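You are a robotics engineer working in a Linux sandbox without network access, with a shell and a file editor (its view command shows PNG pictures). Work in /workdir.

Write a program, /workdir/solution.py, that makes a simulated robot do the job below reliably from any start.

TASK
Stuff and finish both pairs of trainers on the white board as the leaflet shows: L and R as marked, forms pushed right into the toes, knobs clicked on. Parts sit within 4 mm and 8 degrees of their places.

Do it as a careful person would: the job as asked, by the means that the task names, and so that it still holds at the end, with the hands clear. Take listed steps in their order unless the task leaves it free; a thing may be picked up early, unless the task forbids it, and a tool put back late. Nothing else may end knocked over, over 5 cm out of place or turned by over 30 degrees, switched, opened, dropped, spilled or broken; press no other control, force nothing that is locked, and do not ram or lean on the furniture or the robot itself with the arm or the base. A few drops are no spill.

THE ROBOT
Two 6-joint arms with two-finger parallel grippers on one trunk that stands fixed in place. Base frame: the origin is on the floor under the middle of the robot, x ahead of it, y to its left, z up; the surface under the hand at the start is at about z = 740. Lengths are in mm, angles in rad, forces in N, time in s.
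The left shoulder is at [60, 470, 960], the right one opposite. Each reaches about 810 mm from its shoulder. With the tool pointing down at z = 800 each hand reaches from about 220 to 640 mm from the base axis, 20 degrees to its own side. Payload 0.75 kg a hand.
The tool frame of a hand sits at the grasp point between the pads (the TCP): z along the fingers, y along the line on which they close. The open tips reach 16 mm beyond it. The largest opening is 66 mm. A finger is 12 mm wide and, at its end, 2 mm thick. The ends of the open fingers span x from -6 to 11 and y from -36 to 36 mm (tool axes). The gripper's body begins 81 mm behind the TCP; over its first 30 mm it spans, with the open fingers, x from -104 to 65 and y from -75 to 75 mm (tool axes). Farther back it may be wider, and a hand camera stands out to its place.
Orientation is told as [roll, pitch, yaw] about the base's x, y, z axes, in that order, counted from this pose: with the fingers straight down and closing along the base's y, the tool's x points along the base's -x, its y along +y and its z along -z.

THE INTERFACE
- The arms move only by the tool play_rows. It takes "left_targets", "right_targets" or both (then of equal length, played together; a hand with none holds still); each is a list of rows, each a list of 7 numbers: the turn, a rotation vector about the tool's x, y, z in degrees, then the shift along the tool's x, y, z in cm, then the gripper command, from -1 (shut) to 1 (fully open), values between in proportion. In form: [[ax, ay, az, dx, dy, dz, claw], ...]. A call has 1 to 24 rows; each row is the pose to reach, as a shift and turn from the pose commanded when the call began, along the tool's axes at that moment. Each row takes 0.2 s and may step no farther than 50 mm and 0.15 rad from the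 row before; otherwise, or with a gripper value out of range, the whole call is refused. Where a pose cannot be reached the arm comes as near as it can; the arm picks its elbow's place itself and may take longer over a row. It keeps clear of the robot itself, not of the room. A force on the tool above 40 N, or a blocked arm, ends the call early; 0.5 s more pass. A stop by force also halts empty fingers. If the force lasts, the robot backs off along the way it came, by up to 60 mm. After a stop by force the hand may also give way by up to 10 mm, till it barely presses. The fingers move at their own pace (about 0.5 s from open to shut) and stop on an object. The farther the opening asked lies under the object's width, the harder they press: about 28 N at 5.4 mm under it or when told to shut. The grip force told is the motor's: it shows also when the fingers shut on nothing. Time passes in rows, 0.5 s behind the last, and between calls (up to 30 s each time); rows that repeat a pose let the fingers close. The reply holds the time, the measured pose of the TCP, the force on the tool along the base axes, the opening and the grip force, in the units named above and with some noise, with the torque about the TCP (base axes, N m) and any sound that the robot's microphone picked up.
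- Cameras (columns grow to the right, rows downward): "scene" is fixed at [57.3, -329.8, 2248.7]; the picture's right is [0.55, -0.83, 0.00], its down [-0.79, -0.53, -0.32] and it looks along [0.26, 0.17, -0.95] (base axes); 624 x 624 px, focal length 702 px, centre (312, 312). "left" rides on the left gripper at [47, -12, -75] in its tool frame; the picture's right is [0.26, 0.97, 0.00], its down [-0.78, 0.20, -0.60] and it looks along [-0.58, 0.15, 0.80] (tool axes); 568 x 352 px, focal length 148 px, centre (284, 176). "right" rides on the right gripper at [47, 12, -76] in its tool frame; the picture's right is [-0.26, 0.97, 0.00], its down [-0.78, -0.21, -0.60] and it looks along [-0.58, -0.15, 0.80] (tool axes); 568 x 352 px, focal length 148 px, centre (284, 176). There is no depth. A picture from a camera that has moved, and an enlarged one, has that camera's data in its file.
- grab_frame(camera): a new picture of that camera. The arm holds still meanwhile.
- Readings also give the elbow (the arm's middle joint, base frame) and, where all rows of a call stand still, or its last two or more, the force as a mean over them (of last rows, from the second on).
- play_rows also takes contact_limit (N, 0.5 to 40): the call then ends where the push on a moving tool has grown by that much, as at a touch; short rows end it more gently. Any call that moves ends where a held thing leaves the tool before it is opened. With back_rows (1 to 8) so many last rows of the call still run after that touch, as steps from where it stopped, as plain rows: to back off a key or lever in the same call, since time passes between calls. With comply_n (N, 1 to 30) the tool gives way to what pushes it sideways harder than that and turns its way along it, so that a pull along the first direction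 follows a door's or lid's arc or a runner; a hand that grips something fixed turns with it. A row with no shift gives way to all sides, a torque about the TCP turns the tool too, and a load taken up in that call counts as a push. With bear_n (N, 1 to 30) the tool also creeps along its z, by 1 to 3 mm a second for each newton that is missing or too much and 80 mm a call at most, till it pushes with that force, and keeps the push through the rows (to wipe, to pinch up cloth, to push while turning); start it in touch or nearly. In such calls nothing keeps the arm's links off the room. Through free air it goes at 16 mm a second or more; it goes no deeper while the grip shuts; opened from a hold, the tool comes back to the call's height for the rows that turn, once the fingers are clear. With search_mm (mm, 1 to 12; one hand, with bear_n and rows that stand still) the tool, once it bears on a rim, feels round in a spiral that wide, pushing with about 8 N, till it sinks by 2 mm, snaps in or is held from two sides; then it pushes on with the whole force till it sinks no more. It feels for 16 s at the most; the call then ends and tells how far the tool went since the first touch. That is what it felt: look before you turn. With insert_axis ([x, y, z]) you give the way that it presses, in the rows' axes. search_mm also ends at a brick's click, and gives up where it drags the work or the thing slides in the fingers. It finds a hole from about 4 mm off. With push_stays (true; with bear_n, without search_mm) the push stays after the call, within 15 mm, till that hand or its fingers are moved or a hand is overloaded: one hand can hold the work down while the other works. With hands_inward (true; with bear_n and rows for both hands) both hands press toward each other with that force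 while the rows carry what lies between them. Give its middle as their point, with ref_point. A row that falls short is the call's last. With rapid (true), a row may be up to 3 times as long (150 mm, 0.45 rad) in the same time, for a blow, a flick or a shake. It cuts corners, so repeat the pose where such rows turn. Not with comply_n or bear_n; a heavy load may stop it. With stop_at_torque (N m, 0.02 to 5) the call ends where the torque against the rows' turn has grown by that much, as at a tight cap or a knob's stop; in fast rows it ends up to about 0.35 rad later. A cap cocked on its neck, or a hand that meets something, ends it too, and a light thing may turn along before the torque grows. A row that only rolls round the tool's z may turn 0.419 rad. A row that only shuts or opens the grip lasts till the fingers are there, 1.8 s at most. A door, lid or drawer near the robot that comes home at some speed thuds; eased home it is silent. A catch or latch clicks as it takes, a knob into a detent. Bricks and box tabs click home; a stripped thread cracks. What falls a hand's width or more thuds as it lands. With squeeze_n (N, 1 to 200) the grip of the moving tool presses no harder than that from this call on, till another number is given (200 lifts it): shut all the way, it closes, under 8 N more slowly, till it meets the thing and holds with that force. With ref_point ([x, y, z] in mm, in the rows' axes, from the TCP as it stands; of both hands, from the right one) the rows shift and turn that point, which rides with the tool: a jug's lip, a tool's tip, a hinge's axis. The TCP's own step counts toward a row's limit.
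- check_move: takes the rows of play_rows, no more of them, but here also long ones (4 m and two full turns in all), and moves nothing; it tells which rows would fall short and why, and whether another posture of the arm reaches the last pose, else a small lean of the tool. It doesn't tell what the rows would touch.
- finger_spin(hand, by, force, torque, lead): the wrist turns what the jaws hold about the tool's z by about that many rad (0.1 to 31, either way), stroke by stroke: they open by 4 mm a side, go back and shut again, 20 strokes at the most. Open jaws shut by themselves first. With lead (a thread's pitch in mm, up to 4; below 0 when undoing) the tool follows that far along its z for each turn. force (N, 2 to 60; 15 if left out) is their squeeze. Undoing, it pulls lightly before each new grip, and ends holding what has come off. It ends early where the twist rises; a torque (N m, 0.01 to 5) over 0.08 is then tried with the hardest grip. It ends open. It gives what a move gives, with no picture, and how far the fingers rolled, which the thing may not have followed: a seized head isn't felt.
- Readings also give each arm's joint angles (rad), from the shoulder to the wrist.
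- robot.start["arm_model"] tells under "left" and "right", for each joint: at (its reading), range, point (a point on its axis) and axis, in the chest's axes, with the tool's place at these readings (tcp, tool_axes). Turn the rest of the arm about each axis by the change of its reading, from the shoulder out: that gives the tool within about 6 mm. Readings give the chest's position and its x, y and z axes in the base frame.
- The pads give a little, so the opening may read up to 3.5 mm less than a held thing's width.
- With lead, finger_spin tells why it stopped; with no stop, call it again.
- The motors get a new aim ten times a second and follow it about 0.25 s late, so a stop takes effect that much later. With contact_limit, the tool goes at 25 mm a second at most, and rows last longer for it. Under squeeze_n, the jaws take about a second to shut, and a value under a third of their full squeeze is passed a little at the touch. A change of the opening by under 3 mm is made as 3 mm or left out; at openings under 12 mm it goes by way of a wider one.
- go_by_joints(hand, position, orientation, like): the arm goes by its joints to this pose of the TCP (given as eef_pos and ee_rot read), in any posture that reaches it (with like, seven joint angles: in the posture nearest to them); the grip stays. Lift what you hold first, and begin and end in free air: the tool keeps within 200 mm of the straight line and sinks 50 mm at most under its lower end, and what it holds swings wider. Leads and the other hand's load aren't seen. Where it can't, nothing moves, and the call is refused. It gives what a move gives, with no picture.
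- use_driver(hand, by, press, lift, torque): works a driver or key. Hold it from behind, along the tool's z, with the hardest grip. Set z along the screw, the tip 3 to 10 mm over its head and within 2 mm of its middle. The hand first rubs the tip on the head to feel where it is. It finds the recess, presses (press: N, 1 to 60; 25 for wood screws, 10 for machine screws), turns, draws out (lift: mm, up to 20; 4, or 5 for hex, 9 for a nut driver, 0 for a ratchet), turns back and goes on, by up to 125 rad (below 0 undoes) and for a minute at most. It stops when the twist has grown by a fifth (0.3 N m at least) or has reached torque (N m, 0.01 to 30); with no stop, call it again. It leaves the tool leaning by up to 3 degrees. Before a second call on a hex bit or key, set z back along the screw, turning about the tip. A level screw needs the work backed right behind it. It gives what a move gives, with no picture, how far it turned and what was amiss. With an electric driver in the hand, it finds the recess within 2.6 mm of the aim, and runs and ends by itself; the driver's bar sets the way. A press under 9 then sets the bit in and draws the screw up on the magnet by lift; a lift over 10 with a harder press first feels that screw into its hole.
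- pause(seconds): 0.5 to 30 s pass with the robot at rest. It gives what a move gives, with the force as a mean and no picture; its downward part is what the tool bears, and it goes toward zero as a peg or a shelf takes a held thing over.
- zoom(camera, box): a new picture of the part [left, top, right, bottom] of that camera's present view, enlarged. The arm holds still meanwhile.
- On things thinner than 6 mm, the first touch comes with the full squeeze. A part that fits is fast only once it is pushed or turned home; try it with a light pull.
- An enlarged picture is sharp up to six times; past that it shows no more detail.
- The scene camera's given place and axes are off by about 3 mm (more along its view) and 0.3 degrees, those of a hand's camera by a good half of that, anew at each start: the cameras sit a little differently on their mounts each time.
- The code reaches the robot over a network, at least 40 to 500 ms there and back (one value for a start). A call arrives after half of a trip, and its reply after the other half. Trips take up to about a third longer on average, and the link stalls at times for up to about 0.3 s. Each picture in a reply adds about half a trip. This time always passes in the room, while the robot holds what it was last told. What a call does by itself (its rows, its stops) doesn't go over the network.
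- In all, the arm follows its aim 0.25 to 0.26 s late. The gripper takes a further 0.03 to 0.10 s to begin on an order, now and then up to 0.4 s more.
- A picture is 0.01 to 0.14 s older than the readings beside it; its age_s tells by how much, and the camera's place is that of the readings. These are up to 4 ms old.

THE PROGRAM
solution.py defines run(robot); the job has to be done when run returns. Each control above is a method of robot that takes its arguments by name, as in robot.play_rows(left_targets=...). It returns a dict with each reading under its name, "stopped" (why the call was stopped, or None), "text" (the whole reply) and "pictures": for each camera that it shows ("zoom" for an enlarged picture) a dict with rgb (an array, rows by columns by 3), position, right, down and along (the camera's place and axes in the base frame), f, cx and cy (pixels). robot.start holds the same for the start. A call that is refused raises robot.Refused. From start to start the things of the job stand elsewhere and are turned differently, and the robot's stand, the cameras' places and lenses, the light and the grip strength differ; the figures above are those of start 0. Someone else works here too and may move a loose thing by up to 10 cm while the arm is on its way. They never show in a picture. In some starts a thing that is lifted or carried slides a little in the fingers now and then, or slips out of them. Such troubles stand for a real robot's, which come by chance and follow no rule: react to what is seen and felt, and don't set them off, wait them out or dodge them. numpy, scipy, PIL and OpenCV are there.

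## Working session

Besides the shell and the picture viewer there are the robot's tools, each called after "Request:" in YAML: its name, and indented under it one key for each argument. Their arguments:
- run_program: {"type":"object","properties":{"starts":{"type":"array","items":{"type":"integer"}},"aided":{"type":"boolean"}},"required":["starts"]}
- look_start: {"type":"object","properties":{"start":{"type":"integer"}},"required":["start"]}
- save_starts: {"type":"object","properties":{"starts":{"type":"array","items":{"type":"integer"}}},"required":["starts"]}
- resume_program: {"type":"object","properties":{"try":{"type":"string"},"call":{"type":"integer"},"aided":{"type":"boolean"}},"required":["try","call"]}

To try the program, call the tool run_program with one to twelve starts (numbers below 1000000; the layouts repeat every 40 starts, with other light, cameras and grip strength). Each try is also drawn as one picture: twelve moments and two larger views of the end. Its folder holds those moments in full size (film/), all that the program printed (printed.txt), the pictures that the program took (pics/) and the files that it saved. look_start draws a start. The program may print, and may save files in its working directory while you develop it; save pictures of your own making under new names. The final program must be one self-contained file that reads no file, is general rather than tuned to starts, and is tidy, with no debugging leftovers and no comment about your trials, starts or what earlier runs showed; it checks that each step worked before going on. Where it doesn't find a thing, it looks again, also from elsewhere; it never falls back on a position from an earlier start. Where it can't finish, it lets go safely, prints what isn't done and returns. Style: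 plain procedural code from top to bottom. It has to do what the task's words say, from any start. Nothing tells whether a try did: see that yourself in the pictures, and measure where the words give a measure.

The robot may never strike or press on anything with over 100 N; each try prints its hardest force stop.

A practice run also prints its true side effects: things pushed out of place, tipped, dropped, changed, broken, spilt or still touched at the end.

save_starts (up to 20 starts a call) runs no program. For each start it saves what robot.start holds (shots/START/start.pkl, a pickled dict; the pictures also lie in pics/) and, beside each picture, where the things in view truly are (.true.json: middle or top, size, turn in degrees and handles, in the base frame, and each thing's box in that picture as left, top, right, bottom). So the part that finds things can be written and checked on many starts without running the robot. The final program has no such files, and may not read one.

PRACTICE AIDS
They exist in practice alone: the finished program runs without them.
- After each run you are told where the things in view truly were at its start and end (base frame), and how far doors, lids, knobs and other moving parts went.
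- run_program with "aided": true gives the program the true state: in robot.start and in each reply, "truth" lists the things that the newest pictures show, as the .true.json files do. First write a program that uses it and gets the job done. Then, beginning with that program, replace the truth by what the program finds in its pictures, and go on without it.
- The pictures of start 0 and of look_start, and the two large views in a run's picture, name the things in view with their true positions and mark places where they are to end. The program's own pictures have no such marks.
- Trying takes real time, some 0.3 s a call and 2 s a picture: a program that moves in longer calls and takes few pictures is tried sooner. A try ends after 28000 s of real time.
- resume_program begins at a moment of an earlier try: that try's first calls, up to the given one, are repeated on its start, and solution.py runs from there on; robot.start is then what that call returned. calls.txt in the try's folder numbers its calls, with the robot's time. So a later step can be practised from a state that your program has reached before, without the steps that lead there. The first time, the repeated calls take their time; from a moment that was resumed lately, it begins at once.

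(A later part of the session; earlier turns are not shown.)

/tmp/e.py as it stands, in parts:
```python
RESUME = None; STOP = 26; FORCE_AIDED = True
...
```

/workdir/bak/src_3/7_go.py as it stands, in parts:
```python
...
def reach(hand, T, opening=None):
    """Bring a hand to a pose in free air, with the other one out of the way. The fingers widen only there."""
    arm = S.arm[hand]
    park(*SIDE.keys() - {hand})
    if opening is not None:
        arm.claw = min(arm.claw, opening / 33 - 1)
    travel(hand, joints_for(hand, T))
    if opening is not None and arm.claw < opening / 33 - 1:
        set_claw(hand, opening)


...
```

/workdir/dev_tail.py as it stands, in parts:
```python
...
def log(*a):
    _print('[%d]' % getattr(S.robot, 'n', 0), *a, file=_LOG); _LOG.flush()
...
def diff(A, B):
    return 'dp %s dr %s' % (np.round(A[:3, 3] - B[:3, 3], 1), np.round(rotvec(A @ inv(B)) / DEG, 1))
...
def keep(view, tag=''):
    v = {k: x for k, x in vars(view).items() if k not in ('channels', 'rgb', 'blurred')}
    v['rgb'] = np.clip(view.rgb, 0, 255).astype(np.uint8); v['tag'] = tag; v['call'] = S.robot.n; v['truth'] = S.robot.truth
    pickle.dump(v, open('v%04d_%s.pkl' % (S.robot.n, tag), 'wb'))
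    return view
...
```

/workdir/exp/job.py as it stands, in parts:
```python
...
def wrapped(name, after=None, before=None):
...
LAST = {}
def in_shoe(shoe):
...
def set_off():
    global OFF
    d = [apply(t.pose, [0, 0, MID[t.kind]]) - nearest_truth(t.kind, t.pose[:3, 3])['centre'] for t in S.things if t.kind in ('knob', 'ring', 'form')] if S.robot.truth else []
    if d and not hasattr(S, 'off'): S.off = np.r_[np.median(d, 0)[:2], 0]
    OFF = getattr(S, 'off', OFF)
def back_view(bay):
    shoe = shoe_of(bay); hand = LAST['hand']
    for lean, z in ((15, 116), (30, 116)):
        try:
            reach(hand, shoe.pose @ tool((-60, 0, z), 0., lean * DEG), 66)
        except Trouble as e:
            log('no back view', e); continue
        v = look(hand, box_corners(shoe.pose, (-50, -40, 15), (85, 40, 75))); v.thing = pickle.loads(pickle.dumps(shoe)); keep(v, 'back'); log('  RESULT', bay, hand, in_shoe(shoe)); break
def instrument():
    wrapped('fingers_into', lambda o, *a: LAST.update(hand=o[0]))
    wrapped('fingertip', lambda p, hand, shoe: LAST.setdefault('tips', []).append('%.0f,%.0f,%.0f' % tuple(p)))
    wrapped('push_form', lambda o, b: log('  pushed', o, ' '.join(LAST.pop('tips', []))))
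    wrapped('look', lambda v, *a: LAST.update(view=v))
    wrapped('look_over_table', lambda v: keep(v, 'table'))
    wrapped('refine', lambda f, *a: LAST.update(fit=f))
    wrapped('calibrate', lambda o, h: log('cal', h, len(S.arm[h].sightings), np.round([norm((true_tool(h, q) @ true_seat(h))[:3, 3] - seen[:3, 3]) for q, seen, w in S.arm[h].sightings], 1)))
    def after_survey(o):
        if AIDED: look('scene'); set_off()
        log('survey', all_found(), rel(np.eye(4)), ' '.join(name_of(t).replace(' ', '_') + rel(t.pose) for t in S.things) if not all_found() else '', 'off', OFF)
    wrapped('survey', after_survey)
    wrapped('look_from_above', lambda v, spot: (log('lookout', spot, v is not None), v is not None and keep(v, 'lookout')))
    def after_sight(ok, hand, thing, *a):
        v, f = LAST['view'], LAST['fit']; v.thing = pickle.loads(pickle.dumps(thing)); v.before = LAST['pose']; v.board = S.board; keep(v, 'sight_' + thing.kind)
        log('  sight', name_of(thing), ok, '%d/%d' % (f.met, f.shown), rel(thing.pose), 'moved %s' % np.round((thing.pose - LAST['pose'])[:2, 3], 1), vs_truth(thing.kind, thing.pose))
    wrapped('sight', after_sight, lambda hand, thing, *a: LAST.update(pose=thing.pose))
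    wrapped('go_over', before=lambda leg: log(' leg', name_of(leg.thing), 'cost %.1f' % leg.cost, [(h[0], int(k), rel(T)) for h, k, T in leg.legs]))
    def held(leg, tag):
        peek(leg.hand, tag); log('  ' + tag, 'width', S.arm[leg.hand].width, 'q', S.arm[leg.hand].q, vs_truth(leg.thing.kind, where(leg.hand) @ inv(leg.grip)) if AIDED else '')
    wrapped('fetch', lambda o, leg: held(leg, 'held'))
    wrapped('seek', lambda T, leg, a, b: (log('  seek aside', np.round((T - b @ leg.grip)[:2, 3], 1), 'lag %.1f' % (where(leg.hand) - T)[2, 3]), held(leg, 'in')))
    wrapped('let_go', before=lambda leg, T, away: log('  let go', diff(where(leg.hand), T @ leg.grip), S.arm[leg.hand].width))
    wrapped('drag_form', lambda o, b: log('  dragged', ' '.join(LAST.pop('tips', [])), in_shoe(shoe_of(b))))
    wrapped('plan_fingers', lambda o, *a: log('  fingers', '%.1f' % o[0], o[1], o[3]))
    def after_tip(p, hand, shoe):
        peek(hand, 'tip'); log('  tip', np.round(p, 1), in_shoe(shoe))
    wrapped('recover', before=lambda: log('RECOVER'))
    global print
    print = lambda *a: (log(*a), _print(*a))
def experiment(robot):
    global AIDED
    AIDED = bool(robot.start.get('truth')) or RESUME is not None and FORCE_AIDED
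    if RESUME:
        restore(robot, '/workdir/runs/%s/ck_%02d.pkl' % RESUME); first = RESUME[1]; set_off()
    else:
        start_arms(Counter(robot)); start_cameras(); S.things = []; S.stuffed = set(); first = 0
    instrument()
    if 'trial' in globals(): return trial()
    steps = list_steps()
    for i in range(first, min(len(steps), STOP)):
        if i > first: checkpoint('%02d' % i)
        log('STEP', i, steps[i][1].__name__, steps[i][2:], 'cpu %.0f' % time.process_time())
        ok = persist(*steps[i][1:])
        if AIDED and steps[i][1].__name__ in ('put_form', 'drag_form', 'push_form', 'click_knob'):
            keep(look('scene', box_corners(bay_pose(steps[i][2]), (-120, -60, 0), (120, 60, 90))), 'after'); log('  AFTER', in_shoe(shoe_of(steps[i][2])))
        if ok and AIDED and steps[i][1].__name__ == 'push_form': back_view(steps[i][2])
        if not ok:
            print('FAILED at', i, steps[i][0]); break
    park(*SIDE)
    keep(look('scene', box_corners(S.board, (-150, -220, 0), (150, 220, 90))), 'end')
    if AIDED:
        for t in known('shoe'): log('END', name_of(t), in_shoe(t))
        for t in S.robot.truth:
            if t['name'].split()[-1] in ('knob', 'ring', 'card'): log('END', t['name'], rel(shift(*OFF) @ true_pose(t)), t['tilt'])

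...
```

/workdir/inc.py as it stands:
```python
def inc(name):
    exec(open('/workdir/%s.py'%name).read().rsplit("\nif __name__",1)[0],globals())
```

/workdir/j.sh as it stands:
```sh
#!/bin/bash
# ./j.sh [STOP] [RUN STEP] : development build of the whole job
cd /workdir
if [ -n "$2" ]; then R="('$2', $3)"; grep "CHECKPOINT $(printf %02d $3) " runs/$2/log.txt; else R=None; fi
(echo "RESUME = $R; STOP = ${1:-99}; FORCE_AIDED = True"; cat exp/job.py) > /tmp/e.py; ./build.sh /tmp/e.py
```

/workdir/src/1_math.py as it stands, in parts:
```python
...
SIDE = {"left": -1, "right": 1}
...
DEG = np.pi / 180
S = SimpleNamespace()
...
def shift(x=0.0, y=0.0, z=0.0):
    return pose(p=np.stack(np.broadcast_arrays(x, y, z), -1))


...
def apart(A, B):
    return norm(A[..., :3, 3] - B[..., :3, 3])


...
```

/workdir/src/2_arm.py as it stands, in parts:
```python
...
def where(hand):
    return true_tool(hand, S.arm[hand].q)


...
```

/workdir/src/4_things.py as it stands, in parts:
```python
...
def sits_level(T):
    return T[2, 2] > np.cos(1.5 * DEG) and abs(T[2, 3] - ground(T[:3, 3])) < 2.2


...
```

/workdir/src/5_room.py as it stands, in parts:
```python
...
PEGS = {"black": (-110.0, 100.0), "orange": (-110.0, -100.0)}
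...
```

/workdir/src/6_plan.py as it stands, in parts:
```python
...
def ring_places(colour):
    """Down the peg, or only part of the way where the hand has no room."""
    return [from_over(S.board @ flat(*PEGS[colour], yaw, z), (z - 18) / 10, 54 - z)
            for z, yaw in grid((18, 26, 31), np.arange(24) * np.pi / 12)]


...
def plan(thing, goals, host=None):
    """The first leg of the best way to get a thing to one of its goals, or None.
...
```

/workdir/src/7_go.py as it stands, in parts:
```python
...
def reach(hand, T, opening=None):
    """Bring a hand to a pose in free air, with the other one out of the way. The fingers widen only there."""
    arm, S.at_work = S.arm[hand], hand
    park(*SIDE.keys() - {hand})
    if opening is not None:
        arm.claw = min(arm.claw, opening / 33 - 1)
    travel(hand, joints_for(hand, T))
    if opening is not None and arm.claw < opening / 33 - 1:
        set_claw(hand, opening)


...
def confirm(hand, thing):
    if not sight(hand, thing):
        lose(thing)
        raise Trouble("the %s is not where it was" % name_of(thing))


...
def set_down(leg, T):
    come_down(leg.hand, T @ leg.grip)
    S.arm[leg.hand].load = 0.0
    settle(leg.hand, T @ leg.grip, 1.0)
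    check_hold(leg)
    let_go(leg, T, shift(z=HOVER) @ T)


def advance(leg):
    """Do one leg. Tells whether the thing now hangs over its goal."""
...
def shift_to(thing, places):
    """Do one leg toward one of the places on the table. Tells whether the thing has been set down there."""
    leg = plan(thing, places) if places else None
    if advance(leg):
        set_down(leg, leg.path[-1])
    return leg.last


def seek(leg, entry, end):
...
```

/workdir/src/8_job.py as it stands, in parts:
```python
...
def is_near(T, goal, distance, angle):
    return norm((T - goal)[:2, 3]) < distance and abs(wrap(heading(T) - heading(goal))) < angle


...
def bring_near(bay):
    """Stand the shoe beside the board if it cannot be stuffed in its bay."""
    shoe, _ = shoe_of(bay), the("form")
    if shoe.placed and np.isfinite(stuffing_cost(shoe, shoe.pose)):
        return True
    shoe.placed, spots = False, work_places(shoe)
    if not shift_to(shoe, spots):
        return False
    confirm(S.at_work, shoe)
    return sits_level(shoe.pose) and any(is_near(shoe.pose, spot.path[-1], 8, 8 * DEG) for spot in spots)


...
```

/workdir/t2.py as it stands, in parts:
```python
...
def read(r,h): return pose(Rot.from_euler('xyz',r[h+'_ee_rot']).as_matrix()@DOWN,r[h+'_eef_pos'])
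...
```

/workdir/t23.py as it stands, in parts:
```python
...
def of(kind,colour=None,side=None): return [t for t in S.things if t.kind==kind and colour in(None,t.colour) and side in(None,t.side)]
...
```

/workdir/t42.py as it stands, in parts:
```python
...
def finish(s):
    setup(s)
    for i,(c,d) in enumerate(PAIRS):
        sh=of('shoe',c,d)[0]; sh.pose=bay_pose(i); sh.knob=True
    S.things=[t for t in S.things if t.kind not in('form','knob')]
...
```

```bash
cd /workdir; python3 - <<'E'
def sub(f,a,b,n=1):
    s=open(f).read(); assert s.count(a)>=1,(f,a); open(f,'w').write(s.replace(a,b,n))
sub('src/7_go.py','''    arm, S.at_work = S.arm[hand], hand
''','''    arm = S.arm[hand]
''')
sub('src/7_go.py','''    if advance(leg):
        set_down(leg, leg.path[-1])
    return leg.last
''','''    if advance(leg):
        set_down(leg, leg.path[-1])
        confirm(leg.hand, thing)
    return leg.last
''')
sub('src/8_job.py','''    if not shift_to(shoe, spots):
        return False
    confirm(S.at_work, shoe)
    return sits_level(shoe.pose) and any(is_near(shoe.pose, spot.path[-1], 8, 8 * DEG) for spot in spots)
''','''    return (shift_to(shoe, spots) and sits_level(shoe.pose)
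            and any(is_near(shoe.pose, spot.path[-1], 8, 8 * DEG) for spot in spots))
''')
s=open('exp/job.py').read()
a=s.index('def back_view'); b=s.index('def instrument')
s=s[:a]+s[b:]
s=s.replace("        if ok and AIDED and steps[i][1].__name__ == 'push_form': back_view(steps[i][2])\n","")
s=s.replace("S.stuffed = set(); first = 0","S.stuffed = set(); S.missed_at = None; first = 0")
s=s.replace("first = RESUME[1]; set_off()","first = RESUME[1]; set_off(); S.missed_at = getattr(S, 'missed_at', None)\n        for t in S.things: t.deeper = getattr(t, 'deeper', 0.0)")
s=s.replace("    wrapped('look', lambda v, *a: LAST.update(view=v))\n","""    wrapped('look', lambda v, *a: LAST.update(view=v))
    wrapped('align', lambda f, *a: LAST.update(al=f))
    def after_depth(d, v, shoe):
        v.thing = pickle.loads(pickle.dumps(shoe)); keep(v, 'arch'); log('  RESULT seen', d and round(d, 1), '%d/%d' % (LAST['al'].met, LAST['al'].shown), in_shoe(shoe))
    wrapped('form_depth', after_depth)
""")
s=s.replace("('put_form', 'drag_form', 'push_form', 'click_knob')","('put_form', 'click_knob')")
s=s.replace("    wrapped('recover',","""    wrapped('come_down', lambda o, hand, T: LAST.update(down=T))
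    wrapped('take', before=lambda leg, *a: LAST.update(leg=leg))
    wrapped('recover',""")
s=s.replace("before=lambda: log('RECOVER'))","before=lambda: log('RECOVER', *[h + ' ' + diff(where(h), LAST['down']) for h in SIDE if 'down' in LAST and apart(where(h), LAST['down']) < 40]))")
open('exp/job.py','w').write(s)
E
cat t54.py | head -30; ./j.sh; cat t50.py
```

```text
"regression of the survey on all kept table views"
exec(open('/workdir/off.py').read())
import time
MID = dict(shoe=47, form=16, knob=5.75, ring=7, card=37.5, stand=9)
def test(p):
    run=p.split('/')[-2]; v=getview(p)
    loadck(run,'cal' if run[:3]=='038' else '01'); S.things=[]; S.stuffed=set()
    find_loose(v); out=[]
    T=[t for t in v.truth if t['name'].split()[-1] in('trainer','form','knob','ring','card')]
    kind=lambda t:{'trainer':'shoe'}.get(t['name'].split()[-1],t['name'].split()[-1])
    for t in T:
        c=np.array(t['centre'],float); d=min([norm(apply(x.pose,[0,0,MID[x.kind]])-c) for x in known(kind(t))],default=99)
        if d>12 and not(kind(t)=='form' and c[2]>770):
            vis=in_view(v,*pixels(v,c+block((-12,-12,0),(12,12,0),6)+[0,0,MID[kind(t)]*.6])).mean()
            out.append('MISS %s %s vis %.1f tilt %d'%(kind(t),np.round(apply(inv(S.board),c)),vis,t['tilt']))
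    for x in S.things:
        if x.kind!='stand' and min([norm(apply(x.pose,[0,0,MID[x.kind]])-t['centre']) for t in T if kind(t)==x.kind],default=99)>12: out.append('FALSE %s %s'%(name_of(x),np.round(apply(inv(S.board),x.pose[:3,3]))))
    return out
if __name__=='__main__':
    t0=time.time(); n=0
    for pat in sys.argv[1:]:
      for p in sorted(glob.glob('/workdir/runs/%s_table.pkl'%pat)):
        o=test(p); n+=1
        if o: print(p[14:-10],'; '.join(o).replace('  ',' '),flush=True)
    print(n,time.time()-t0)
1988 solution.py
exec(open("/workdir/inc.py").read()); inc("t42")
VERB=True
def card_info(p):
    T=p.legs[-1][2]; D=inv(S.board)@T; k=p.legs[-1][1]; g=grid((0, 180), (25, 35, 44, 50, 55, 60), (0, -4, 4, -8, 8, -13, 13, -18, 18))[k]
    return '%.1f %s grip %s pose %s q %s'%(p.cost,p.hand,g,np.round(Rotation.from_matrix(D[:3,:3]).as_euler('xyz',degrees=True)),np.round(joints_for(p.hand,T@p.grip),2))
if __name__=='__main__':
  for s in (2,17):
    finish(s); r=of('ring','orange')[0]; why(r,ring_places('orange'))
  for s in (3,6,14,16,12,18,5,13,15,17,0):
    finish(s); S.things=[t for t in S.things if t.kind!='ring']; r=of('card')[0]; p=plan(r,card_places()); print(s,S.board[:2,3].round(),rel(r.pose),card_info(p) if p else None)
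    if not p: why(r,card_places())
```

```bash
cd /workdir; (timeout 550 python3 t54.py '056*/v00*' 2>&1 | tail -20) & (timeout 550 python3 t50.py 2>&1 | cut -c1-200 | tail -30); wait
```

```text
  left pick reach 0 clear 0 best -99.0 | goal reach 240 clear 0 best 1.5 | both 0
  right pick reach 183 clear 174 best 16.0 | goal reach 240 clear 0 best 1.5 | both 0
  left pick reach 122 clear 29 best 10.0 | goal reach 216 clear 0 best 0.0 | both 0
  right pick reach 150 clear 25 best 10.0 | goal reach 240 clear 0 best 0.0 | both 0
3 [587. -30.] -174,-164,5@85 9.8 right grip [ 0 50 13] pose [13. -3.  3.] q [ 0.61  1.2   0.6  -0.35  0.34  0.82]
6 [587.  15.] -186,-160,5@90 13.9 left grip [180  50  -4] pose [ 24.   3. 178.] q [ 0.63  1.19  0.61 -0.51  0.36  1.14]
14 [587.  23.] -169,-175,5@90 14.9 left grip [180  55   0] pose [ 21.   3. 178.] q [ 0.67  1.21  0.59 -0.85  0.46  1.42]
16 [587.  12.] -180,-126,5@73 17.3 left grip [180  50   0] pose [ 27.   3. 178.] q [ 0.64  1.2   0.57 -0.54  0.43  1.21]
12 [587.  65.] -173,-139,5@114 6.1 left grip [180  50  -8] pose [ 13.   0. 180.] q [ 0.59  1.14  0.65 -0.45  0.46  0.95]
18 [587. -42.] -161,-144,5@87 9.3 right grip [180  44  13] pose [ -18.    2. -179.] q [0.56 1.17 0.61 0.04 0.4  0.53]
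5 [537.  66.] -186,-167,5@95 3.2 left grip [180  44  -4] pose [  7.   0. 180.] q [ 0.68  1.04  0.79 -0.54  0.65  1.02]
13 [537. 115.] -171,-172,5@91 3.1 left grip [180  50   4] pose [  0.   0. 180.] q [ 0.7   1.03  0.87 -0.9   0.77  1.26]
15 [537.  69.] -162,-177,5@85 7.5 left grip [180  55  13] pose [ 13.   2. 178.] q [ 0.75  1.11  0.75 -1.    0.81  1.51]
17 [537.  66.] -186,-146,5@83 3.2 left grip [180  50   0] pose [  7.   0. 180.] q [ 0.72  1.04  0.81 -0.8   0.67  1.26]
0 [487. -28.] -181,-184,5@83 3.1 right grip [ 0 50  4] pose [0. 0. 0.] q [ 0.84  1.06  0.82 -0.87  0.75  1.3 ]
056_start1/v0043 MISS form [-153. 459.  16.] vis 0.0 tilt 0
056_start2/v0045 MISS ring [-126. -333.  7.] vis 1.0 tilt 0
056_start5/v0045 MISS ring [-230. -295.  7.] vis 1.0 tilt 0
12 34.91308331489563
```

```bash
cd /workdir; cat t42.py | head -40; cat > t55.py <<'E'
exec(open("/workdir/inc.py").read()); inc("t42")
for s in range(20):
    finish(s); out=[]
    for c in ('black','orange'):
        r=of('ring',c)[0]; p=plan(r,ring_places(c))
        out.append('%s %s'%(c,'None' if p is None else '%.1f legs %d z %.0f'%(p.cost,len(p.legs),p.legs[-1][2][2,3]-740)))
        r.pose=S.board@shift(*PEGS[c],16)
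    print(s,out,flush=True)
E
timeout 570 python3 t55.py
```

```text
exec(open('/workdir/t23.py').read().split("if __name__")[0])
def finish(s):
    setup(s)
    for i,(c,d) in enumerate(PAIRS):
        sh=of('shoe',c,d)[0]; sh.pose=bay_pose(i); sh.knob=True
    S.things=[t for t in S.things if t.kind not in('form','knob')]
def why(thing,goals):
    g=grips_of(thing); room=room_without(thing)
    for hand in SIDE:
        def ok(spot):
            P=spot.path[:,None]@g.poses; c=strain(hand,P); k=np.isfinite(c)
            gap=np.full(len(c),-99.); gap[k]=hand_clearance(room,hand,P[1:,k],g.opening).min(0) if k.any() else 0
            return k,gap
        k,gap=ok(from_over(thing.pose)); pick=gap>2.4
        G=[ok(x) for x in goals]; kk=np.any([a for a,b in G],0); gg=np.max([b for a,b in G],0)
        print(' ',hand,'pick reach',k.sum(),'clear',pick.sum(),'best %.1f'%gap.max(),'| goal reach',kk.sum(),'clear',(gg>2.4).sum(),'best %.1f'%gg.max(),'| both',(pick&(gg>2.4)).sum())
if __name__=='__main__':
  for s in (2,17):
    finish(s); r=of('ring','orange')[0]; print(s,rel(r.pose),[ (name_of(t),rel(t.pose)) for t in S.things if t.kind in('card','ring')]); why(r,ring_places('orange'))
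  for s in (3,6,14,16,12,18):
    finish(s); S.things=[t for t in S.things if t.kind!='ring']; r=of('card')[0]; print(s,S.board[:2,3].round(),rel(r.pose)); why(r,card_places())
0 ['black 4.0 legs 1 z 18', 'orange 5.5 legs 1 z 18']
1 ['black 8.1 legs 1 z 18', 'orange 5.5 legs 1 z 26']
2 ['black 7.1 legs 2 z 18', 'orange 17.1 legs 1 z 26']
3 ['black 4.6 legs 1 z 18', 'orange 5.5 legs 1 z 26']
4 ['black 4.0 legs 1 z 18', 'orange 5.5 legs 1 z 26']
5 ['black 7.1 legs 2 z 18', 'orange 4.6 legs 1 z 26']
6 ['black 4.0 legs 1 z 18', 'orange 5.5 legs 1 z 26']
7 ['black 4.4 legs 1 z 18', 'orange 5.5 legs 1 z 26']
8 ['black 3.8 legs 1 z 18', 'orange 4.6 legs 1 z 26']
9 ['black 4.4 legs 1 z 18', 'orange 4.6 legs 1 z 26']
10 ['black 4.1 legs 1 z 18', 'orange 5.6 legs 1 z 18']
11 ['black 4.4 legs 1 z 18', 'orange 7.5 legs 2 z 18']
12 ['black 4.0 legs 1 z 18', 'orange 7.1 legs 1 z 18']
13 ['black 4.0 legs 1 z 18', 'orange 5.4 legs 1 z 18']
14 ['black 4.3 legs 1 z 18', 'orange 5.4 legs 1 z 18']
15 ['black 4.0 legs 1 z 18', 'orange 6.2 legs 1 z 26']
16 ['black 3.8 legs 1 z 18', 'orange 6.2 legs 1 z 26']
17 ['black 4.0 legs 1 z 18', 'orange 17.1 legs 1 z 18']
18 ['black 3.8 legs 1 z 18', 'orange 5.7 legs 1 z 31']
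19 ['black 4.0 legs 1 z 18', 'orange 5.7 legs 1 z 18']
```

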